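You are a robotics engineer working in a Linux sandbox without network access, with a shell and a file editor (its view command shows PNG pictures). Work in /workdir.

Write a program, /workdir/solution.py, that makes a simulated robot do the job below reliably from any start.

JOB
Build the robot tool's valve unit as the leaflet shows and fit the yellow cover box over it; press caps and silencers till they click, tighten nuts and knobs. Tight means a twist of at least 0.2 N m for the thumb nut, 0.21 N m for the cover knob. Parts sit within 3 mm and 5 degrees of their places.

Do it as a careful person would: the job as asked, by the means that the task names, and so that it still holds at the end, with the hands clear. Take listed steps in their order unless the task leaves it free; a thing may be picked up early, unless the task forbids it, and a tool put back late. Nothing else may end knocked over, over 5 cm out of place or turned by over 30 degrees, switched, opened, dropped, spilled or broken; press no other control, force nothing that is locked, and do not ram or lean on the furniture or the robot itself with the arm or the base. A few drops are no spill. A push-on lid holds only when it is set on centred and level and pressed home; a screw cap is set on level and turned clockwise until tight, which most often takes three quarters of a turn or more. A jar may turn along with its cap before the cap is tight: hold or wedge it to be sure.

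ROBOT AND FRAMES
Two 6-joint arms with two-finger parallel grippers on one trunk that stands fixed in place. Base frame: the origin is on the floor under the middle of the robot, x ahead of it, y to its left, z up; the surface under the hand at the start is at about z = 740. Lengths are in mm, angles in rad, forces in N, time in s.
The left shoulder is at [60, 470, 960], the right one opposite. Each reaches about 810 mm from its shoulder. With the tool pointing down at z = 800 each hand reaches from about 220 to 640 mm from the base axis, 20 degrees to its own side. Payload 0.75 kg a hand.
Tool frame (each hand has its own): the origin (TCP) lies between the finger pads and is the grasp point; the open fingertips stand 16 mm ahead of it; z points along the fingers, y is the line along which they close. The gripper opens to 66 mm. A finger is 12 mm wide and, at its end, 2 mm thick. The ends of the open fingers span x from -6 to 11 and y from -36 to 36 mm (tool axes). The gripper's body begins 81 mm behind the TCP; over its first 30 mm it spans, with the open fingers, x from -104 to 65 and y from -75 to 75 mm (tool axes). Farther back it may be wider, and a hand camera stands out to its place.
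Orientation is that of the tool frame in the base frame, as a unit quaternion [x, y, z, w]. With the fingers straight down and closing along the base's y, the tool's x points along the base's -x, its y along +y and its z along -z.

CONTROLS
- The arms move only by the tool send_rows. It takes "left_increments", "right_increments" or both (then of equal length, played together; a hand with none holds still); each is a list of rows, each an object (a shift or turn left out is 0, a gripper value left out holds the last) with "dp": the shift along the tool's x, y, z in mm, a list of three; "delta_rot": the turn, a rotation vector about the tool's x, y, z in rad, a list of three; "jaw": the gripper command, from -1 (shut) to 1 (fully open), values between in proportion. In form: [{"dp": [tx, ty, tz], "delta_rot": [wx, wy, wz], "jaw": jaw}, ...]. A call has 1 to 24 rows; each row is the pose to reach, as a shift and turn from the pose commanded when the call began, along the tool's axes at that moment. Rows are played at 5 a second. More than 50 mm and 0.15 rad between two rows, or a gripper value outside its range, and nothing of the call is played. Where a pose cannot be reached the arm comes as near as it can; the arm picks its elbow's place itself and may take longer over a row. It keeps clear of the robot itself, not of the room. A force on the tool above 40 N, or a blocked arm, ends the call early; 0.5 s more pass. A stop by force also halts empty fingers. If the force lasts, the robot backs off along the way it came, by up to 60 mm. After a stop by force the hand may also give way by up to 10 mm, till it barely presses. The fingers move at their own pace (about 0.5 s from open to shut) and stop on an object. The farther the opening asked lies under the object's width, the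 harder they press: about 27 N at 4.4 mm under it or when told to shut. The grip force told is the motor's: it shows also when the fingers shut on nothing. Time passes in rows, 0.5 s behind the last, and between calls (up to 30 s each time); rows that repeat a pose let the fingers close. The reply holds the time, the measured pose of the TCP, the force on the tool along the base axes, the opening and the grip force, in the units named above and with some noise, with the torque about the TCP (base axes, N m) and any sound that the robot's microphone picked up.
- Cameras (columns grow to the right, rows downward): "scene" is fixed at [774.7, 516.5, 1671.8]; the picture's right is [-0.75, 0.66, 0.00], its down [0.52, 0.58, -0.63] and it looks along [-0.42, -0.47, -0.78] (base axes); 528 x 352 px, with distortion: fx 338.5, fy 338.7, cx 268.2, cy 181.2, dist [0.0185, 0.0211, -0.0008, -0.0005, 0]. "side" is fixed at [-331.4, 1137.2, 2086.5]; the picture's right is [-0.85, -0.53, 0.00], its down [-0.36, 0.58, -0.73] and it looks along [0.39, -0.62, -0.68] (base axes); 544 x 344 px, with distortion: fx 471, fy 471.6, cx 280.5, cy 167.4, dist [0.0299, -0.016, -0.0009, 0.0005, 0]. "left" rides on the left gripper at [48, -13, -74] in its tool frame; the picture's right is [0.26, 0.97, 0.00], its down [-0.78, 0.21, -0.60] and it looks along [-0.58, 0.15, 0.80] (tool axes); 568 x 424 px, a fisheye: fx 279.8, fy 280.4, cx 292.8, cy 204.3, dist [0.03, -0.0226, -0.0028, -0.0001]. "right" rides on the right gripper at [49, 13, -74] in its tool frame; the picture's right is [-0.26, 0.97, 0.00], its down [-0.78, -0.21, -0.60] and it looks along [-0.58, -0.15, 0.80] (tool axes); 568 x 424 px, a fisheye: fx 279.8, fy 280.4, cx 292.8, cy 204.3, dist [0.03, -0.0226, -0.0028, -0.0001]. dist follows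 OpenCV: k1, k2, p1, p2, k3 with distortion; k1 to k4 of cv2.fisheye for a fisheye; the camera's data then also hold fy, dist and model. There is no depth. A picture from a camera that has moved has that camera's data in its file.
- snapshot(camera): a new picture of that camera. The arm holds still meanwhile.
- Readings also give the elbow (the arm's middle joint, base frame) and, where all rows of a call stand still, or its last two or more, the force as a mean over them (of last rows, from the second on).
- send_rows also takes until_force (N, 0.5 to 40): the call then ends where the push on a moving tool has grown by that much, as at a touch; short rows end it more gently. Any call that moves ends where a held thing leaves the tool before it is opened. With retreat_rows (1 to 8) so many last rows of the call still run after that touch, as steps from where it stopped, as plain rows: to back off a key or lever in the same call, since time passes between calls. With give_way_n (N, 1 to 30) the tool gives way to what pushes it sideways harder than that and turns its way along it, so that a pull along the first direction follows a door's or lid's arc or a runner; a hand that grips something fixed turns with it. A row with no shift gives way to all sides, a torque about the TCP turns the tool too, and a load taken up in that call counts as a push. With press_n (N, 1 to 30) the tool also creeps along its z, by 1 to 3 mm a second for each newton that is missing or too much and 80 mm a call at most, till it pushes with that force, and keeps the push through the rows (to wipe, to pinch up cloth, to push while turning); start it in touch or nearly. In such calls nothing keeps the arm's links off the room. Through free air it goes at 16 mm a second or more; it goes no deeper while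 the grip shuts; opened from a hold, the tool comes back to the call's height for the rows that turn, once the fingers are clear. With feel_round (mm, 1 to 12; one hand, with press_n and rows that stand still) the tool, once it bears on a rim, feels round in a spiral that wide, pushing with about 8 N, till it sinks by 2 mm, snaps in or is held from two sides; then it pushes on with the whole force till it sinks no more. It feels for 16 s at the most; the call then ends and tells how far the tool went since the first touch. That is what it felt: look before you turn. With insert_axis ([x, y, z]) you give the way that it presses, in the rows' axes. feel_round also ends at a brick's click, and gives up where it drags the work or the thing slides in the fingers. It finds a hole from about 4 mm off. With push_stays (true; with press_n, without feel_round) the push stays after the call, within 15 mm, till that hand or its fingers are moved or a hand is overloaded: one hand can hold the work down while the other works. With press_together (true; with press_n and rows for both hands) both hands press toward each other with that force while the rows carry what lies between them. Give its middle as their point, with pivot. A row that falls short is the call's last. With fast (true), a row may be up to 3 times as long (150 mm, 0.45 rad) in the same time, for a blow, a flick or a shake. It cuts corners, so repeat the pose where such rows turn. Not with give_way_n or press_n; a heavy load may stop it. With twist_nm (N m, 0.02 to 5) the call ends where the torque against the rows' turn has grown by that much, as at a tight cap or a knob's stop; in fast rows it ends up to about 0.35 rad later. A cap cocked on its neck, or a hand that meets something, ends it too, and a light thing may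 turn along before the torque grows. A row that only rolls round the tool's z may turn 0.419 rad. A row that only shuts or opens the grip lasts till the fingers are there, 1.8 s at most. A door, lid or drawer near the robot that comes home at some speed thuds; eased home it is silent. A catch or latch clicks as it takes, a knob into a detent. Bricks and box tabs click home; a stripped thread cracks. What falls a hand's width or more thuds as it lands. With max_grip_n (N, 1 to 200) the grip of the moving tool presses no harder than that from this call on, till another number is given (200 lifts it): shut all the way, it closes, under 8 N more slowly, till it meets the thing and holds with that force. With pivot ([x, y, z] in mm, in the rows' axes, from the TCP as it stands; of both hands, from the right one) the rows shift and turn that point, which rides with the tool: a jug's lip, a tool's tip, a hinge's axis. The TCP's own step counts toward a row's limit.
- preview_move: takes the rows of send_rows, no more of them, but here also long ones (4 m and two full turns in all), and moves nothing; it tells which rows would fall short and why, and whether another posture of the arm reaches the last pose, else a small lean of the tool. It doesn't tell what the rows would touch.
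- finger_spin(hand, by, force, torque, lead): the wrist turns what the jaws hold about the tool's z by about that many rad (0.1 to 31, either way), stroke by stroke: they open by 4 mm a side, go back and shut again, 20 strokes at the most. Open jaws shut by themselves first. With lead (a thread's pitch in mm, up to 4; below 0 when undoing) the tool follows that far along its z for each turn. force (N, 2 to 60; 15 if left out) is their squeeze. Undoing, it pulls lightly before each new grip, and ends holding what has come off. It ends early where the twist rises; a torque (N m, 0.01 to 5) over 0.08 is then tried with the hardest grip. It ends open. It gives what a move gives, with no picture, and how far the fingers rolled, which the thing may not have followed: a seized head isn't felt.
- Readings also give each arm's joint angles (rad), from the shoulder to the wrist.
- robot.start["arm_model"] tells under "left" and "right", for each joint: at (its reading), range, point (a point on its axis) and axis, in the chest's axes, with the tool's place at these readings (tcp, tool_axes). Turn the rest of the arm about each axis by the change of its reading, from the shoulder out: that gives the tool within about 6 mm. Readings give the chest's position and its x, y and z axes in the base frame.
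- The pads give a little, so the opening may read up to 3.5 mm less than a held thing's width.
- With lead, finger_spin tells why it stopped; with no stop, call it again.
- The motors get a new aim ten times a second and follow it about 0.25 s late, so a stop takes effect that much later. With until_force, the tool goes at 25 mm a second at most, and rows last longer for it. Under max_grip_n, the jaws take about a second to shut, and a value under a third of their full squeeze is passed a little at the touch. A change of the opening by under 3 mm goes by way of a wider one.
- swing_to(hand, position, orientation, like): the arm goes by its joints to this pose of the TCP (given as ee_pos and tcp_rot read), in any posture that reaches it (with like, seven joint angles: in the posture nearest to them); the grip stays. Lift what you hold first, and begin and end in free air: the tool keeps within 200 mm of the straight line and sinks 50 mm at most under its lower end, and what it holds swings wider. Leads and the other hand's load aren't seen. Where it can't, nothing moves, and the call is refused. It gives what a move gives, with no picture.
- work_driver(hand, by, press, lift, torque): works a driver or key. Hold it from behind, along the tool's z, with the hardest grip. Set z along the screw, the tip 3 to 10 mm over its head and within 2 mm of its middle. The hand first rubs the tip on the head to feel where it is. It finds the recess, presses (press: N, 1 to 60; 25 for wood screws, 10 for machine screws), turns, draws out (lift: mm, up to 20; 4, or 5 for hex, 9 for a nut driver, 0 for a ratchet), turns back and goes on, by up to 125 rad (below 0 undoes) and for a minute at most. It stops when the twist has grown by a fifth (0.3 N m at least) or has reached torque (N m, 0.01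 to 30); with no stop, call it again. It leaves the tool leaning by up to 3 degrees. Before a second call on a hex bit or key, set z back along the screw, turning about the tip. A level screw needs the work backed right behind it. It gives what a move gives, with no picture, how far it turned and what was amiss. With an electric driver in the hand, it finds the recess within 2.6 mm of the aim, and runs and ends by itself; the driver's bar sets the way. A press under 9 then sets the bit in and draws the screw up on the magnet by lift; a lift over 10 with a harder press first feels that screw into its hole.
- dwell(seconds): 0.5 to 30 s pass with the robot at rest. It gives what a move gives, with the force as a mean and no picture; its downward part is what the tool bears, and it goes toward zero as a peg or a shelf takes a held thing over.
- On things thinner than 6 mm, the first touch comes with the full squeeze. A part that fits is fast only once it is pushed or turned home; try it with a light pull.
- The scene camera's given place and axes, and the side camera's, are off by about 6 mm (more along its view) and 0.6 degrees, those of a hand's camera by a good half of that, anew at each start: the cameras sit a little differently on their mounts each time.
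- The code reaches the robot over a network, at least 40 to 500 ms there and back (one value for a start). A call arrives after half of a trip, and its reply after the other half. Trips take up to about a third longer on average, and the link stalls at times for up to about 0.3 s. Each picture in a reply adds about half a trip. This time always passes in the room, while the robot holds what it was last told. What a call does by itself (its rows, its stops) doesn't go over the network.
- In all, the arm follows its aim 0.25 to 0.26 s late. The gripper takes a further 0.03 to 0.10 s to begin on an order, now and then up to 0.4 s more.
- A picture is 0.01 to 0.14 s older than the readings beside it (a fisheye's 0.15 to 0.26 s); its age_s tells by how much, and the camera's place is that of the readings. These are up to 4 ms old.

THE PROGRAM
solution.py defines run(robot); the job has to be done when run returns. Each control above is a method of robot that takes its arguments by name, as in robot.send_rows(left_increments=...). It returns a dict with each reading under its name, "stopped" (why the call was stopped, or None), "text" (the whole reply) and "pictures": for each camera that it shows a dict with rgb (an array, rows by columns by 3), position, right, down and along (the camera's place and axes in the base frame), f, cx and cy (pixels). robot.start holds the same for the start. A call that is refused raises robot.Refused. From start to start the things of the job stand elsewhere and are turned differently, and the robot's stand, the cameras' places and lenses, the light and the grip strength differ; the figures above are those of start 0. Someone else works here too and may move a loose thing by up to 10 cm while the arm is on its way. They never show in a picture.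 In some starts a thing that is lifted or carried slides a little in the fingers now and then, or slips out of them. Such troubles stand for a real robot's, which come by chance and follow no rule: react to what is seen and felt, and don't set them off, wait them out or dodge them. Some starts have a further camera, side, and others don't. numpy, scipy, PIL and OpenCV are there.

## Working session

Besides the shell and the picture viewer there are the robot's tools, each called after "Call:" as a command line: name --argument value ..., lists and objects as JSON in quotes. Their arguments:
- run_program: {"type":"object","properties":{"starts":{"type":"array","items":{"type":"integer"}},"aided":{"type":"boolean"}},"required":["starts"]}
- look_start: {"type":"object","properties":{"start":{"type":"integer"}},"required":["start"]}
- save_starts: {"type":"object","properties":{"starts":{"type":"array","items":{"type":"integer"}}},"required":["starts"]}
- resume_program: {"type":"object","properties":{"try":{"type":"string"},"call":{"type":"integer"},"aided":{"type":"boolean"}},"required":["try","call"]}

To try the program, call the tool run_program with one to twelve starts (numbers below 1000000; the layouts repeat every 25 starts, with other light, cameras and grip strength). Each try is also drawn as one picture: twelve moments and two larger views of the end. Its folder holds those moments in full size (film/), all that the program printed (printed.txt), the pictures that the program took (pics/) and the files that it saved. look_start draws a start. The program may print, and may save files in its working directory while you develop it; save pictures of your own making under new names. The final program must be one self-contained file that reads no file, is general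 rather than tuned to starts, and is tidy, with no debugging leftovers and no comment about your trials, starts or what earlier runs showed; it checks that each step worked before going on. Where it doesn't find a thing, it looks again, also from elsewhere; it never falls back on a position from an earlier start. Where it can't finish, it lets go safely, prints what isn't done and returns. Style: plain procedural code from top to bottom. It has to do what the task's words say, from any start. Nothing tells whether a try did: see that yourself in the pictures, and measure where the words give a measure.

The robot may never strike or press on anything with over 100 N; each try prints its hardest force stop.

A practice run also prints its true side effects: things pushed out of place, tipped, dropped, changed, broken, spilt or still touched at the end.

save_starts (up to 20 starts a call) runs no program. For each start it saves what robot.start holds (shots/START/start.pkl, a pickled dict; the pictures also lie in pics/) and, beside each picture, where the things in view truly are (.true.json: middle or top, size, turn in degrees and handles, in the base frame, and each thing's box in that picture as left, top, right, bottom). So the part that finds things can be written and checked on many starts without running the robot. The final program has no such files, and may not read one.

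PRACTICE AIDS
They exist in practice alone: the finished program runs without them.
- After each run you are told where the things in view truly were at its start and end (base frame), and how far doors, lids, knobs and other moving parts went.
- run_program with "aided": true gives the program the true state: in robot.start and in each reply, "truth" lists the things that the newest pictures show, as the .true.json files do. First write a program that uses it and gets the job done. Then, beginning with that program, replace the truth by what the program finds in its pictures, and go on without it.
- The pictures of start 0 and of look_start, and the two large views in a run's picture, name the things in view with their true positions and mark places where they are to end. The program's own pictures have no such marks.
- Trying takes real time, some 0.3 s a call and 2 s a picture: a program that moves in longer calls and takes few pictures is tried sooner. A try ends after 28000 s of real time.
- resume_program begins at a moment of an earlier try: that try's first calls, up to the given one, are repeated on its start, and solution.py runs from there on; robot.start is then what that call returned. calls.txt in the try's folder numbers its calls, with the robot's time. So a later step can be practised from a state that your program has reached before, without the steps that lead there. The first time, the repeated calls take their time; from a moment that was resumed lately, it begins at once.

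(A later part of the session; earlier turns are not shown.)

```bash
cd /workdir && ls && ls src && wc -l src/*.py && cat dev/wrap.py && cat dev/build.py
```

```text
dev
pics
runs
shots
solution.py
src
src_v1
src_v10
src_v11
src_v12
src_v2
src_v3
src_v4
src_v5
src_v6
src_v7
src_v8
src_v9
start0
tmp
a_head.py
b_solids.py
b_things.py
c_colours.py
d_vision.py
e_arm.py
f_plan.py
g_survey.py
h_find.py
i_handle.py
j_run.py
z_dev.py
   101 src/a_head.py
    76 src/b_solids.py
   200 src/b_things.py
    30 src/c_colours.py
   237 src/d_vision.py
   287 src/e_arm.py
   318 src/f_plan.py
   128 src/g_survey.py
   313 src/h_find.py
   456 src/i_handle.py
    64 src/j_run.py
    60 src/z_dev.py
  2270 total
import tokenize,io,glob,ast,sys
LIM=120
def once(src):
    L=src.split('\n'); toks=[t for t in tokenize.generate_tokens(io.StringIO(src).readline) if t.type not in(tokenize.NL,tokenize.COMMENT)]
    stack=[]; cand={}
    for k,t in enumerate(toks):
        r,c=t.start; line=L[r-1] if r<=len(L) else ''
        if len(line)>LIM and not line.endswith('# DEV') and stack and toks[k-1].end[0]==r and t.string not in ')]}':
            p=toks[k-1]; binary=line[c-1]==' ' and line[t.end[1]:t.end[1]+1]==' '
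            pr=0 if t.string=='for' else 0.5 if t.string=='if' else 1 if p.string==',' and not stack[-1][1] else 2 if t.string in('or','and','else') else 3 if t.string in('+','-','&','<','>') and binary else 4 if t.string in('*','@','/') and binary else None
            ind=stack[-1][0]
            if pr is not None and len(line[:c].rstrip())<=LIM and ind+len(line[c:])<=LIM:
                cand.setdefault(r,[]).append((len(stack)*10+pr+abs(c-ind-len(line[c:]))/200,c,ind,len(stack)))
        if t.string in('(','[','{') and t.type==tokenize.OP: stack.append([c+1 if line[c+1:].strip() else len(line)-len(line.lstrip())+4,False])
        elif t.string in(')',']','}') and t.type==tokenize.OP: stack.pop()
        elif t.string=='for' and stack: stack[-1][1]=True
    for r in sorted(cand,reverse=True):
        _,c,ind,d=min(cand[r]); line=L[r-1]; L[r-1:r]=[line[:c].rstrip(),' '*ind+line[c:]]; print('\n'.join(L[r-1:r+1]))
    return '\n'.join(L)
for f in sorted(glob.glob('/workdir/src/[a-j]_*.py')):
    s=open(f).read(); print('#####',f); n=once(s); assert ast.dump(ast.parse(s))==ast.dump(ast.parse(n))
    if 'write' in sys.argv: open(f,'w').write(n)
import sys,glob,re
final='final' in sys.argv
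out=''
for f in sorted(glob.glob('/workdir/src/[a-z]_*.py')):
    if final and 'z_dev' in f: continue
    s=open(f).read()
    if final: s=''.join(l for l in s.splitlines(True) if not l.rstrip().endswith('# DEV'))
    out+=('\n\n' if out else '')+s.strip('\n')+'\n'
if final: out=re.sub(r',\n\s+\)',')',out)
open('/workdir/solution.py','w').write(out); compile(out,'solution.py','exec'); print(len(out.splitlines()),'lines')
```

```bash
cd /workdir && python dev/wrap.py write > /dev/null; awk 'length>120 && !/# DEV$/ {print FILENAME": "FNR": "$0}' src/[a-j]_*.py; python dev/build.py final && cp solution.py tmp/final_after.py && cp tmp/final_before.py solution.py; sed -n 1,650p tmp/final_after.py
```

```text
2189 lines
"""Builds the valve unit as the leaflet shows it and fits the cover over it.

Every part is modelled as a few convex solids. The hand cameras find parts, the
fixture and the part in the hand by fitting these models to the pictures, so each
move is made relative to what is seen. Lengths are in mm, angles in rad.
"""
import contextlib
import functools
import itertools
import re

import cv2
import numpy as np
from scipy.spatial import ConvexHull
from scipy.spatial.transform import Rotation

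cv2.setNumThreads(1)

TABLE_Z = 740.0
TABLE_SPAN = np.array([(-225.0, -635), (490, 635)])  # from the fixture
DEG = np.pi / 180
X, Y, Z = np.eye(3)


# ------------------------------------------------------------------ poses (4 x 4 matrices)

def pose(place=(0, 0, 0), turn=(0, 0, 0)):
    """A pose from a position and a rotation vector or matrix."""
    turn = np.asarray(turn, float)
    frame = np.eye(4)
    frame[:3, :3] = turn if turn.ndim == 2 else cv2.Rodrigues(turn)[0]
    frame[:3, 3] = place
    return frame


def spin(axis, angle):
    return pose(turn=axis * angle)


def turns_round(count):
    return np.array([spin(Z, k * 2 * np.pi / count) for k in range(count)])


def inverse(frame):
    return pose(-frame[:3, 3] @ frame[:3, :3], frame[:3, :3].T)


def carry(frame, points):
    return np.asarray(points, float) @ frame[:3, :3].T + frame[:3, 3]


def carry_all(frames, points):
    return points @ frames[:, :3, :3].transpose(0, 2, 1) + frames[:, None, :3, 3]


def turn_of(frame):
    return Rotation.from_matrix(frame[:3, :3]).as_rotvec()


def shifted(frame, shift):
    return pose(frame[:3, 3] + shift, frame[:3, :3])


def turned(frame, turn, pivot):
    """The pose after a turn (rotation vector) about a point."""
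    return pose(pivot, turn) @ pose(-np.asarray(pivot, float)) @ frame


def gaps(frames):
    """Shifts and small turns by which poses differ from no move."""
    skew = frames[..., :3, :3] - np.swapaxes(frames[..., :3, :3], -1, -2)
    return np.concatenate([frames[..., :3, 3], skew[..., [2, 0, 1], [1, 2, 0]] / 2], -1)


def length(vector):
    return float(np.linalg.norm(vector))


def unit(vectors):
    return vectors / (np.linalg.norm(vectors, axis=-1, keepdims=True) + 1e-12)


def angle_between(one, other):
    return float(np.arccos(np.clip(unit(one) @ unit(other), -1, 1)))


def about(axis, angles):
    """Rotation matrices about the x (0), y (1) or z (2) axis."""
    one, two = (axis + 1) % 3, (axis + 2) % 3
    turns = np.zeros(np.shape(angles) + (3, 3))
    turns[..., axis, axis] = 1
    turns[..., one, one] = turns[..., two, two] = np.cos(angles)
    turns[..., two, one] = np.sin(angles)
    turns[..., one, two] = -turns[..., two, one]
    return turns


def tool_pose(place, yaw=0.0, tilt=0.0):
    """Fingers down, turned about the vertical, then tilted towards the way the camera faces."""
    return pose(place, about(2, yaw) @ about(1, -tilt) @ np.diag([-1.0, 1, -1]))


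# ------------------------------------------------------------------ models of the things

TABLE, BLACK, METAL, MIRROR, WHITE, RED, ORANGE, BRASS, GREEN, YELLOW, NAVY, BLUE, HOLE, BORE, OTHER = range(15)


def solid(corners, paint, edged=True, creased=True, mark=False):
    """A convex solid with points along its edges. A mark is only painted on, as a hole is."""
    corners = np.asarray(corners, float)
    hull = ConvexHull(corners)
    _, first, face = np.unique(np.round(hull.equations, 3) + 0.0, axis=0, return_index=True, return_inverse=True)
    planes, face = hull.equations[first], face.ravel()
    samples = []
    for one, others in enumerate(hull.neighbors):
        for opposite, other in enumerate(others):
            if face[one] < face[other]:
                a, b = np.delete(hull.simplices[one], opposite)
                count = max(1, round(length(corners[a] - corners[b]) / 2.5))
                samples += [(a, b, face[one], face[other], (k + 0.5) / count) for k in range(count)]
    samples = np.array(samples)
    ends, faces, share = samples[:, :2].astype(int), samples[:, 2:4].astype(int), samples[:, 4:]
    way = corners[ends[:, 1]] - corners[ends[:, 0]]
    middle = (corners.min(0) + corners.max(0)) / 2
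    return dict(corners=corners, planes=planes, paint=paint, edged=edged, mark=mark, middle=middle,
                radius=np.linalg.norm(corners - middle, axis=1).max(), faces=faces,
                points=corners[ends[:, 0]] + share * way, ways=unit(way),
                sharp=creased & ((planes[faces[:, 0], :3] * planes[faces[:, 1], :3]).sum(1) < 0.55))


def box(xs, ys, zs, paint, **more):
    return solid(list(itertools.product(xs, ys, zs)), paint, **more)


def rounded(xs, ys, zs, radius, paint):
    """A box with rounded upright and upper edges."""
    ways = unit(np.array([way for way in itertools.product((0, 1), repeat=3) if any(way)]))
    corners = [np.array([x, y, zs[1]]) + np.sign([x, y, 1]) * radius * (ways - 1) for x in xs for y in ys]
    corners = np.concatenate(corners)
    return solid(np.concatenate([corners, corners * (1, 1, 0) + (0, 0, zs[0])]), paint)


def lathe(profile, paint, at=(0, 0, 0), turn=(0, 0, 0), sides=20, **more):
    """A round solid from (radius, height) pairs."""
    angles = np.arange(sides) * 2 * np.pi / sides
    grow = 2 / (1 + np.cos(np.pi / sides))
    rings = [(grow * r * np.cos(a), grow * r * np.sin(a), z) for r, z in profile for a in angles]
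    return solid(carry(pose(at, turn), rings), paint, **more)


def hole(radius, at, paint=HOLE, turn=(0, 0, 0)):
    return lathe([(radius, -0.02), (radius, 0.02)], paint, at, turn, sides=12, mark=True)


def skin(model, spacing):
    """Points spread over the faces of a model, with their normals, paints and areas."""
    rows = []
    for piece in model:
        hull = ConvexHull(piece["corners"])
        a, b, c = np.moveaxis(piece["corners"][hull.simplices], 1, 0)
        areas = np.cumsum(np.linalg.norm(np.cross(b - a, c - a), axis=1) / 2)
        count = max(6, int(areas[-1] / spacing ** 2))
        steps = (np.arange(count) + 0.5) / count * areas[-1]
        face = np.searchsorted(areas, steps)
        out = np.sqrt((areas[face] - steps) / np.diff(areas, prepend=0)[face])[:, None]
        across = (np.arange(count) * 0.618034 % 1)[:, None]
        points = a[face] + out * ((1 - across) * b[face] + across * c[face] - a[face])
        normals = hull.equations[face, :3]
        probes = points + 0.05 * normals
        bare = np.ones(count, bool)
        for other in model:
            outside = (probes @ other["planes"][:, :3].T + other["planes"][:, 3]).max(1)
            bare &= outside > 0.4 * (other["mark"] and not piece["mark"])
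        rows.append(np.c_[points, normals, np.full((count, 2), (piece["paint"], areas[-1] / count))][bare])
    rows = np.concatenate(rows)
    return dict(points=rows[:, :3], normals=rows[:, 3:6], paints=rows[:, 6].astype(int), areas=rows[:, 7])


def fingers(width):
    """The two fingers in the tool frame, at an opening."""
    model = []
    for side in (1, -1):
        corners = [(-1.8, 0.3, 16), (8.2, 0.3, 16), (-1.8, 2.1, 16), (8.2, 2.1, 16),
                   (19.9, 4.4, -42), (19.9, 27, -42), (-27.4, 7.3, -57), (-27.4, 24, -57)]
        near, far = side * (width / 2 + 4), side * (width / 2 + 26)
        model += [solid([(x, side * (y + width / 2), z) for x, y, z in corners], BLACK, creased=False),
                  lathe([(12, near), (12, far)], BLACK, (20, 0, -53), -X * np.pi / 2, sides=10, edged=False),
                  box((-29, 26), (near, far), (-85, -55), BLACK, edged=False)]
    return model


def hand_points(opening):
    """Points all over the hand in the tool frame; its body is taken a little larger than it is."""
    tips = fingers(opening)[::3]
    body = [box((-34, 32), (-79, 79), (-104, -77), BLACK), box((-38, 38), (-40, 40), (-235, -104), BLACK),
            box((-108, -38), (-38, 38), (-150, -101), BLACK), box((32, 67), (-28, 28), (-102, -72), BLACK),
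            box((-31, 34), (-opening / 2 - 29, opening / 2 + 29), (-77, -42), BLACK)]
    return np.concatenate([piece["points"] for piece in tips] + [skin(tips, 4.5)["points"], skin(body, 8)["points"]]
                          + [piece["points"][::3] for piece in body])


def fixture_model():
    """The base with the manifold, from the middle of its foot; the hoses are on the -x side."""
    model = [box((-102.1, 101.8), (-134.5, 134.5), (1, 11.3), NAVY),
             box((-53.8, 83.5), (-109.3, 109.3), (11.3, 28.4), METAL),
             box((-35.4, 66.1), (-86.7, 86.7), (28.4, DECK), BLUE)]
    for side in (1, -1):
        model += [hole(3.75, (x, side * y, DECK)) for x in (-16.6, 15.4) for y in (16, 48)]
        model += [hole(4.3, (50.3, side * 32, DECK)),
                  lathe([(2.9, DECK), (2.9, 91.4), (1.9, 92.4)], METAL, (-16.6, side * 76, 0), sides=10),
                  lathe([(3.8, 28.4), (3.8, 126.8), (2.8, 127.8)], METAL, (42.4, side * 95, 0), sides=10)]
        model += [lathe([(5.2, 11.3), (5.2, 13.6)], WHITE, (x, side * 126.4, 0), sides=10) for x in (-91.7, 92.9)]
    for y in (-24, 0, 24):
        model += [lathe([(3.7, -89), (3.7, -50)], RED, (0, y, 38.6), Y * np.pi / 2, sides=8),
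                  lathe([(5, -50), (5, -35.4)], BRASS, (0, y, 38.6), Y * np.pi / 2, sides=6, edged=False)]
    return model


def block_model(paint):
    body = [box((-26.5, 26.5), (-10.65, 10.65), (8.7, 35.5), paint)]
    return body + [lathe([(2, 0), (3, 1.5), (3, 8.7)], BRASS, (x, 0, 0), sides=10) for x in (-16, 16)]


def valve_model():
    flanks = [box((-26.5, -20.9), (y - 0.04, y + 0.04), (12.6, 31.8), BLACK, mark=True) for y in (-10.65, 10.65)]
    end = box((-26.54, -26.46), (-10.65, 10.65), (12.6, 31.8), BLACK, mark=True)
    stem = lathe([(4.3, 35.5), (4.3, 66.7), (2.9, 68.1)], METAL, (STEM, 0, 0), sides=16)
    return block_model(METAL) + flanks + [end, hole(4, (-26.8, 0, 22), BLUE, Y * np.pi / 2), stem]


def knob_model():
    flanks = ((-17, 14.2), (-6, 15.5), (6, 15.5), (17, 14.2))
    rim = [(r * np.cos((lobe + a) * DEG), r * np.sin((lobe + a) * DEG), z)
           for lobe in range(0, 360, 72) for a, r in flanks for z in (7, 18.4)]
    return [solid(rim, BLACK), lathe([(7, 0), (7, 7)], BLACK, edged=False),
            hole(4.2, (0, 0, 18.4)), hole(4.2, (0, 0, 0))]


def cover_model():
    model = [rounded((-74.6, 74.6), (-114.7, 114.7), (0, 108.4), 4, YELLOW),
             box((-74.65, -74.55), (-41.5, 41.5), (0, 39.5), OTHER, mark=True),
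             box((-60.6, -43.3), (-39.7, 39.7), (108.38, 108.42), BLACK, mark=True),
             lathe([(5.45, -42), (5.45, 42)], BLACK, (0, 0, 142.5), X * np.pi / 2, sides=10)]
    for side in (1, -1):
        model += [hole(5.2, (30.3, side * 95, 108.4)),
                  lathe([(5.45, 108.4), (5.45, 134.5)], BLACK, (0, side * 50, 0), sides=10)]
    return model


DECK, STEM = 48.0, 13.2
FIXTURE = fixture_model()
RACK = ([box((-40.4, 40.4), (-131, 131), (0, 11.8), WHITE)] + [hole(4, (0, y, 11.8)) for y in (-70, -110)]
        + [hole(3.4, (x, y, 11.8)) for x in (-16, 16) for y in (-29.8, 14.3, 58.4, 102.5)])
BAR_REST = ([box((-19, 19), (y - 6, y + 6), (-12, 0.5), METAL) for y in (-51, 51)]
            + [box((-9, 9), (-45, 45), (-12, -9), WHITE)])
LEAFLET = [solid([(x, y, z) for y in (-210, 210) for x, z in ((0, 0), (138, 283), (240, 0))], WHITE)]
UNEXPLORED = [box((-260, 520), (-700, 700), (0, 152), OTHER),
              solid([(x, y, z) for y in (-350, 310) for x, z in ((215, 0), (353, 290), (540, 290), (540, 0))], OTHER)]
UPPER_LIMB, LOWER_LIMB = [box((-55, 115), (-55, 55), (0, 350), OTHER)], [box((-55, 55), (-55, 55), (-40, 345), OTHER)]
WHOLE_HAND = [box((-50, 75), (-85, 85), (-240, 20), OTHER), box((-115, -50), (-45, 45), (-160, -90), OTHER)]
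ROBOT_BASE = ([box((-200, 180), (-690, 690), (770, 830), BLACK)]
              + [lathe([(95, 830), (60, 1000)], BLACK, (60, y, 0), sides=8) for y in (-470, 470)])

PAD, SCREW_PAD, HANDLE_PAD, FINGERTIP = np.array([(3.0, 0, 11), (0, 0, 11), (2, 0, 3), (4, 0, 14)])
TILTS = (0, 8, 16, 24, 30, 35, 40, 45, 50, 55, 60, 65, 75, 90, 105, 120, 130, 135, 140, 150, 160, 180)


def grips(points, width, yaws=(0,), cost=0.0, most=65, pad=PAD, roll=(0, 0, 0), fits=True):
    """Ways to hold a part: the pads' middle on one of the points, the best first, at all tilts about the closing line.

    roll: turns them all (a rotation vector in degrees).
    fits: whether they will do for the seat, or only move the part about.
    """
    tilts = sorted({sign * tilt for tilt in TILTS for sign in (1, -1) if tilt <= most})
    return [dict(tool=pose(point, np.radians(roll)) @ tool_pose((0, 0, 0), yaw * DEG, tilt * DEG) @ pose(-pad),
                 width=width, cost=cost + 0.5 * rank, fits=fits)
            for rank, point in enumerate(points) for yaw in yaws for tilt in tilts]


def overturned_grips(height, width, yaws=(0,)):
    """Grips from the side and from below, which turn a part back that lies upside down."""
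    return [grip for grip in grips([(0, 0, height)], width, yaws, 0.5, 180, fits=False) if grip["tool"][2, 2] > -0.3]


def flank_grips(point, width):
    """Grips on its top and underside, which set a part up that lies on its flank."""
    return [grip for roll in (90, -90) for grip in grips([point], width, (0, 180), 1.5, roll=roll * X, fits=False)]


def askew_grips(height, width):
    """Grips with the closing line aslant or by the very fingertips, for a round part that no plain grip gets at."""
    found = []
    for higher, cost, pad, rolls in ((0, 1, PAD, (-22, -12, 12, 22)), (1, 3, FINGERTIP, (-22, -12, 0, 12, 22))):
        for roll in rolls:
            found += grips([(0, 0, height + higher)], width, cost=cost, most=50, pad=pad, roll=roll * X, fits=False)
    return found


def handle_grips():
    """Grips on the cover's handle, from all sides from which the open hand clears the box."""
    planes = cover_model()[0]["planes"]
    every = [grip for roll in range(-42, 43, 14)
             for grip in grips([(0, 0, 142.5)], 11, (90, 270), pad=HANDLE_PAD, roll=roll * Y)]
    return [grip for grip in every
            if (carry(grip["tool"], hand_points(27)) @ planes[:, :3].T + planes[:, 3]).max(1).min() > 4]


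def kind(name, model, alike, holds, seats, entry, fixing="set", falls=(), tumbles=(), raised=0, weight=0, thread=None):
    """A kind of part.

    alike: how often it looks the same in a full turn. entry: how far above its seat it first touches.
    falls: the turns, in degrees, by which it may lie fallen over; tumbles: further ones after a drop.
    raised: the height of its own stand. weight: in N, where it is enough to bend the arm.
    thread: how deep it screws down, and its pitch.
    """
    corners = np.concatenate([piece["corners"] for piece in model])
    fallen = [pose(turn=turn * DEG) for turn in (*falls, *tumbles)]
    lying = [shifted(each, Z * (0.3 - carry(each, corners)[:, 2].min())) for each in fallen]
    return dict(name=name, model=model, turns=turns_round(alike),
< truncated lines 323-375 >
...5)
KNOB = kind(
    "knob", knob_model(), alike=5,
    holds=grips([(0, 0, 10.5), (0, 0, 13)], 29, pad=SCREW_PAD) + askew_grips(14, 29) + overturned_grips(9, 29),
    seats=[(42.4, y, 120.5) for y in (95, -95)], entry=7.3,
    fixing="screw", thread=(7.6, 1.25), tumbles=[90 * Y, 44 * Y, 180 * Y])
STEPS = (SILENCER, VALVE, BLOCK, BAR, NUT, COIL, CAP, COVER, KNOB)
NAMES = [each["name"] for each in STEPS]


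# The paints' colours relative to the table's: paint, weight, middle and spread of (brightness, redness, blueness).
COLOURS = [
    (TABLE, 0.85, (0.06, 0.02, 0.03), (0.14, 0.14, 0.17)),
    (TABLE, 0.15, (-0.35, 0.10, 0.10), (0.25, 0.20, 0.25)),
    (BLACK, 0.40, (-1.29, 0.42, 0.33), (0.32, 0.38, 0.52)),
    (BLACK, 0.28, (-0.62, 1.03, 0.63), (0.21, 0.17, 0.27)),
    (BLACK, 0.27, (-0.85, 0.65, 1.01), (0.23, 0.19, 0.26)),
    (BLACK, 0.05, (-0.80, 1.50, -2.0), (0.35, 0.30, 0.70)),
    (METAL, 1.00, (0.31, 1.10, 0.69), (0.26, 0.24, 0.30)),
    (MIRROR, 0.26, (-0.40, -0.38, 2.28), (0.22, 0.65, 0.38)),
    (MIRROR, 0.37, (-0.17, 0.06, 0.11), (0.16, 0.30, 0.27)),
    (MIRROR, 0.37, (-0.14, 0.75, 0.81), (0.28, 0.28, 0.68)),
    (WHITE, 1.00, (0.52, 1.00, 0.60), (0.18, 0.38, 0.38)),
    (RED, 0.43, (-0.12, 3.59, -2.06), (0.22, 0.18, 0.32)),
    (RED, 0.57, (-0.19, 3.54, -0.31), (0.36, 0.26, 0.42)),
    (ORANGE, 1.00, (-0.38, 2.73, -2.37), (0.33, 0.16, 0.19)),
    (BRASS, 0.74, (-0.22, 2.40, -2.87), (0.38, 0.22, 0.15)),
    (BRASS, 0.26, (-0.14, 1.45, -2.40), (0.71, 0.59, 0.36)),
    (BRASS, 0.05, (0.45, 0.80, -1.50), (0.20, 0.30, 0.90)),
    (GREEN, 1.00, (-0.41, -2.86, -2.51), (0.36, 0.20, 0.20)),
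    (YELLOW, 1.00, (0.08, 2.04, -3.38), (0.24, 0.18, 0.15)),
    (NAVY, 1.00, (-0.33, -1.36, 3.46), (0.24, 0.62, 0.22)),
    (BLUE, 1.00, (-0.14, -2.49, 3.07), (0.30, 0.18, 0.16)),
    (HOLE, 0.50, (-2.00, 0.27, 0.19), (0.80, 0.40, 0.50)),
    (HOLE, 0.50, (-1.41, -2.03, 3.17), (0.28, 0.30, 0.20)),
    (BORE, 0.25, (-1.15, 3.25, -0.40), (0.30, 0.25, 0.35)),
]
COLOUR_LOW, COLOUR_STEP, COLOUR_CELLS = np.float32([-2.4, -3.4, -3.8]), np.float32([0.14, 0.15, 0.15]), (24, 51, 52)
COLOUR_GRID = COLOUR_LOW + COLOUR_STEP * np.indices(COLOUR_CELLS).reshape(3, -1).T


# ------------------------------------------------------------------ pictures

def project(view, points):
    """Pixels of points in the base frame."""
    local = (points - view["pose"][:3, 3]) @ view["pose"][:3, :3]
    k = view["dist"]
    off = np.hypot(local[..., 0], local[..., 1]) + 1e-9
    angle = np.arctan2(off, local[..., 2])
    if view["model"] == "fisheye":
        square = np.minimum(angle, 1.3) ** 2
        bent = angle * (1 + square * (k[0] + square * (k[1] + square * (k[2] + square * k[3]))))
    else:
        flat = np.tan(np.minimum(angle, 1.2))
        bent = flat * (1 + flat ** 2 * (k[0] + flat ** 2 * k[1]))
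    return local[..., :2] * (bent / off)[..., None] * view["focal"] + view["centre"]


def rays(view, pixels):
    """Unit directions in the base frame through pixels of a hand camera."""
    flat = (pixels - view["centre"]) / view["focal"]
    k = view["dist"]
    bent = np.hypot(flat[..., 0], flat[..., 1]) + 1e-9
    angle = bent
    for _ in range(4):
        square = np.minimum(angle, 1.3) ** 2
        angle = bent / (1 + square * (k[0] + square * (k[1] + square * (k[2] + square * k[3]))))
    local = np.concatenate([flat * (np.sin(angle) / bent)[..., None], np.cos(angle)[..., None]], -1)
    return local @ view["pose"][:3, :3].T


def on_table(view, ways):
    """Whether rays from the camera end on the table."""
    eye = view["pose"][:3, 3]
    ends = eye + ways * ((TABLE_Z - eye[2]) / np.minimum(ways[..., 2], -1e-3))[..., None]
    return ((ends[..., :2] > view["span"][0]) & (ends[..., :2] < view["span"][1])).all(-1)


def in_picture(view, pixels, margin=3):
    rows, columns = view["rgb"].shape[:2]
    return ((pixels > margin).all(-1) & (pixels < (columns - 1 - margin, rows - 1 - margin)).all(-1)
            & (np.linalg.norm(pixels - view["centre"], axis=-1) < 1.03 * view["focal"][0] - margin))


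def colour_table():
    """The chance of each paint in every cell of a grid over brightness, redness and blueness."""
    density = np.full((len(COLOUR_GRID), OTHER + 1), 1e-5, np.float32)
    density[:, OTHER] = 0.004
    for paint, weight, middle, spread in COLOURS:
        off = (((COLOUR_GRID - middle) / spread) ** 2).sum(1)
        density[:, paint] += weight / np.prod(spread) * (1 + off / 5) ** -4 / 14
    return density / density.sum(1, keepdims=True)


CHANCE = colour_table()
LIKENESS = np.sqrt(CHANCE / CHANCE.max(1, keepdims=True))
LIKENESS[:, OTHER] = 0.7
LIKENESS[:, YELLOW] = np.maximum(LIKENESS[:, YELLOW], 0.7 * LIKENESS[:, BRASS])  # glare turns yellow pale
LIKENESS[:, HOLE] = np.maximum(LIKENESS[:, HOLE], np.clip(-0.3 - COLOUR_GRID[:, 0], 0, 0.8))
PASSES_FOR = np.eye(OTHER + 1, dtype=np.float32)
PASSES_FOR[[WHITE, METAL, BORE, BRASS], [METAL, WHITE, RED, YELLOW]] = 1, 1, 0.6, 0.7
PASSES_FOR[[TABLE, METAL, WHITE, BLACK], MIRROR] = 0.6, 0.6, 0.4, 0.1
ODDS = np.log(CHANCE @ PASSES_FOR + 0.04)
ODDS[:, OTHER] = -0.5


def colour_features(rgb, table_colour):
    """Brightness, redness and blueness, all relative to the table's colour."""
    red, green, blue = np.moveaxis(rgb / np.float32(table_colour), -1, 0)
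    mean = (red + green + blue) / 3
    tints = [np.arcsinh(20 * (tint - green) / (mean + 0.3)) for tint in (red, blue)]
    return np.stack([np.log(mean + 0.05)] + tints, -1)


def lens(picture, frame):
    return dict(pose=frame, model=picture["model"], dist=picture["dist"],
                focal=np.array([picture["f"], picture["fy"]]), centre=np.array([picture["cx"], picture["cy"]]))


def make_view(picture, frame, span, former_table):
    """A picture with its lens, its pose, and the colour cell of every pixel."""
    smooth = cv2.GaussianBlur(picture["rgb"].astype(np.float32), (0, 0), 0.6)
    view = dict(lens(picture, frame), rgb=np.uint8(smooth + 0.5), span=span)
    pixels = np.mgrid[0:smooth.shape[1]:5, 0:smooth.shape[0]:5].reshape(2, -1).T
    colours = smooth[pixels[:, 1], pixels[:, 0]] + 1
    tint = colours[:, [0, 2]] / colours[:, 1:2]
    usable = on_table(view, rays(view, pixels)) & (colours[:, 1] > 62) & (colours[:, 1] < 245)
    if former_table is None:
        usable &= (abs(tint - (0.95, 0.92)) < 0.25).all(1)
        former_table = np.median(colours[usable], 0)
    usable &= (abs(tint - former_table[[0, 2]] / former_table[1]) < 0.035).all(1)
    view["table"] = np.median(colours[usable], 0) if usable.sum() > 200 else former_table
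    cell = np.round((colour_features(smooth, view["table"]) - COLOUR_LOW) / COLOUR_STEP).astype(int)
    view["cell"] = np.ravel_multi_index(np.moveaxis(cell, -1, 0), COLOUR_CELLS, mode="clip").astype(np.uint16)
    return view


def cells_at(view, pixels):
    rows, columns = (np.clip(pixels[..., 1 - k] + 0.5, 0, view["cell"].shape[k] - 1).astype(int) for k in (0, 1))
    return view["cell"][rows, columns]


def trace(view, scene, way):
    """What rays from the camera meet of a scene, a list of (model, pose): depth, paint and index in the scene."""
    eye = view["pose"][:3, 3]
    depth = np.full(len(way), np.inf)
    paint = np.where(on_table(view, way), TABLE, OTHER)
    owner = np.full(len(way), -1)
    for index, (model, frame) in enumerate(scene):
        own_way, own_eye = way @ frame[:3, :3], (eye - frame[:3, 3]) @ frame[:3, :3]
        for piece in model:
            to_middle = piece["middle"] - own_eye
            clear = to_middle @ to_middle - piece["radius"] ** 2
            near = np.nonzero(own_way @ to_middle > (np.sqrt(clear) if clear > 0 else -np.inf))[0]
            if len(near):
                slope = own_way[near] @ piece["planes"][:, :3].T + 1e-12
                reach = -(piece["planes"][:, :3] @ own_eye + piece["planes"][:, 3]) / slope
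                entries = np.where(slope < 0, reach, -np.inf)
                enter = entries.max(1)
                hit = (enter < np.where(slope > 0, reach, np.inf).min(1)) & (enter > 0) & (enter < depth[near])
                depth[near[hit]], paint[near[hit]], owner[near[hit]] = enter[hit], piece["paint"], index
                if piece["paint"] == METAL:
                    upright = piece["planes"][entries[hit].argmax(1), :3] @ frame[2, :3] < 0.6
                    paint[near[hit][upright]] = MIRROR
    return depth, paint, owner


def outline(view, model, frame, around, spacing=3.0):
    """The model's edges that the picture should show, with the paints on their two sides."""
    eye = view["pose"][:3, 3]
    own_eye = (eye - frame[:3, 3]) @ frame[:3, :3]
    points, ways = [np.zeros((0, 3))], [np.zeros((0, 3))]
    for piece in model:
        if piece["edged"]:
            front = (piece["planes"][:, :3] @ own_eye + piece["planes"][:, 3] > 0)[piece["faces"]]
            shown = (front[:, 0] != front[:, 1]) | (front.all(1) & piece["sharp"])
            points.append(piece["points"][shown])
            ways.append(piece["ways"][shown])
    points, ways = np.concatenate(points), np.concatenate(ways)
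    pixels = project(view, carry(frame, points))
    along = project(view, carry(frame, points + 0.2 * ways)) - pixels
    normals = unit(along)[:, ::-1] * (1, -1)
    steep = np.linalg.norm(along, axis=1) * np.linalg.norm(points - own_eye, axis=1) < 0.04 * view["focal"][0]
    keep = np.nonzero(in_picture(view, pixels) & ~steep)[0]
    keep = keep[np.unique(np.floor(pixels[keep] / spacing) @ (1, 1000), return_index=True)[1]]
    points, pixels, normals = points[keep], pixels[keep], normals[keep]
    sides = np.concatenate([pixels - 1.3 * normals, pixels + 1.3 * normals])
    depth, paint, owner = (each.reshape(2, -1) for each in trace(view, [(model, frame)] + around, rays(view, sides)))
    distance = np.linalg.norm(points - own_eye, axis=1)
    seen = (depth.min(0) > 0.975 * distance - 1) & ((owner == 0) & (depth < 1.025 * distance + 1)).any(0)
    crease = (paint[0] == paint[1]) & (abs(np.minimum(depth[0], 1e4) - np.minimum(depth[1], 1e4)) < 0.05 * distance)
    seen &= ~crease | (paint[0] != BLACK)
    return dict(points=points[seen], normals=normals[seen], paints=paint.T[seen], crease=crease[seen])


def match_edges(view, edges, frame, reach):
    """For each edge point the likeliest step in the picture along its normal, and how clear that is."""
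    pixels = project(view, carry(frame, edges["points"]))
    offsets = np.arange(-reach - 2.5, reach + 2.6, 0.5)
    line = pixels[:, None] + offsets[:, None] * edges["normals"][:, None]
    beside = edges["normals"][:, None, ::-1] * (1, -1)
    rgb = view["rgb"].astype(np.float32)
    profile = sum(cv2.remap(rgb, (line + k * beside).astype(np.float32), None, cv2.INTER_LINEAR)
                  for k in (-1, 0, 1)) / 3
    step = np.linalg.norm(profile[:, 2:] - profile[:, :-2], axis=2)[:, 3:-3]
    cells = cells_at(view, line)
    before = LIKENESS[cells[:, :-8], edges["paints"][:, :1]]
    after = LIKENESS[cells[:, 8:], edges["paints"][:, 1:]]
    contrast = step / (profile[:, 4:-4].mean(2) + 40)
    merit = (contrast / (contrast + 0.08) * (0.15 + before) * (0.15 + after))[:, 1:-1]
    peak = (step[:, 1:-1] >= step[:, :-2]) & (step[:, 1:-1] > step[:, 2:]) & (contrast[:, 1:-1] > 0.02)
    best = np.argmax(merit * peak * np.exp(-0.7 * (offsets[5:-5] / reach) ** 2), 1)
    each = np.arange(len(best))
    low, top, high = (step[each, best + k] for k in range(3))
    offset = offsets[5:-5][best] + 0.25 * np.clip((high - low) / np.maximum(2 * top - low - high, 1e-6), -1, 1)
    return pixels + offset[:, None] * edges["normals"], np.minimum((merit * peak)[each, best] / 0.5, 1)


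def leeway(frame, shift, turn):
    """How far a fit may stray: along and about the axes of a frame."""
    return dict(frame=frame, spread=np.concatenate([np.broadcast_to(shift, 3), np.broadcast_to(turn, 3)]))


def fit(view, model, frame, around, prior, reaches=(7, 3.5, 2), expected=None):
    """Moves a model's pose till its edges lie on those of the picture.

    Returns the pose, the share of the edges that were found, their number, and the pose's uncertainty.
    """
    axes, spread = prior["frame"], prior["spread"]
    base = inverse(axes) @ (frame if expected is None else expected)
    start = inverse(axes) @ frame @ inverse(base)
    state = np.concatenate([start[:3, 3], turn_of(start)])
    nudges = np.diag([0.05] * 3 + [5e-4] * 3)
    result = dict(pose=frame, share=0.0, count=0, edge_count=0, doubt=np.diag(spread ** 2))
    for reach in reaches:
        edges = outline(view, model, frame, around)
        if len(edges["points"]) < 6:
            return dict(result, share=0.0, count=0)
        target, clear = match_edges(view, edges, frame, reach)
        trust = clear * np.where(edges["crease"], 0.4, 1.0)
        for scale in np.geomspace(reach / 2, max(reach / 6, 0.5), 4):
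            frames = np.array([axes @ pose(s[:3], s[3:]) @ base for s in np.vstack([state, state + nudges])])
            miss = ((project(view, carry_all(frames, edges["points"])) - target) * edges["normals"]).sum(-1)
            slope = (miss[1:] - miss[0]) / np.diag(nudges)[:, None]
            weight = trust / (1 + (miss[0] / scale) ** 2) ** 2 / (2.5 * scale) ** 2
            normal = (slope * weight) @ slope.T + np.diag(spread ** -2.0)
            state = state - np.linalg.solve(normal, slope @ (weight * miss[0]) + state / spread ** 2)
        frame = axes @ pose(state[:3], state[3:]) @ base
        found = np.minimum(2 * clear, 1) * (abs(miss[0]) < 1.2)
        worth = np.where(edges["crease"], 0.3, 1.0)
        result = dict(pose=frame, share=float(found @ worth / worth.sum()),
                      count=int(found.sum()), edge_count=len(found),
                      doubt=np.linalg.inv(normal), strayed=length(state / spread))
    return result


def best_shift(view, model, frame, around, reach):
    """The shift in the picture, up to reach pixels, at which the model's edges meet the right paints."""
    edges = outline(view, model, frame, around, spacing=4.0)
    use = np.nonzero(edges["paints"][:, 0] != edges["paints"][:, 1])[0]
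    use = use[::1 + len(use) // 300]
    if len(use) < 6:
        return np.zeros(2), 0.0
    pixels, normals = project(view, carry(frame, edges["points"][use])), edges["normals"][use]
    best, score = np.zeros(2), 0.0
    for step, span in ((3, reach), (1, 3)):
        shifts = best + np.mgrid[-span:span + 1:step, -span:span + 1:step].reshape(2, -1).T
        gap = normals * (1 + 0.6 * step)
        scores = (LIKENESS[cells_at(view, pixels - gap + shifts[:, None]), edges["paints"][use, 0]]
                  * LIKENESS[cells_at(view, pixels + gap + shifts[:, None]), edges["paints"][use, 1]]).mean(1)
        scores *= 1 - 0.1 * (shifts ** 2).sum(1) / reach ** 2
        best, score = shifts[np.argmax(scores)], float(scores.max())
    return best, score


# ------------------------------------------------------------------ the arms' geometry and its calibration
```

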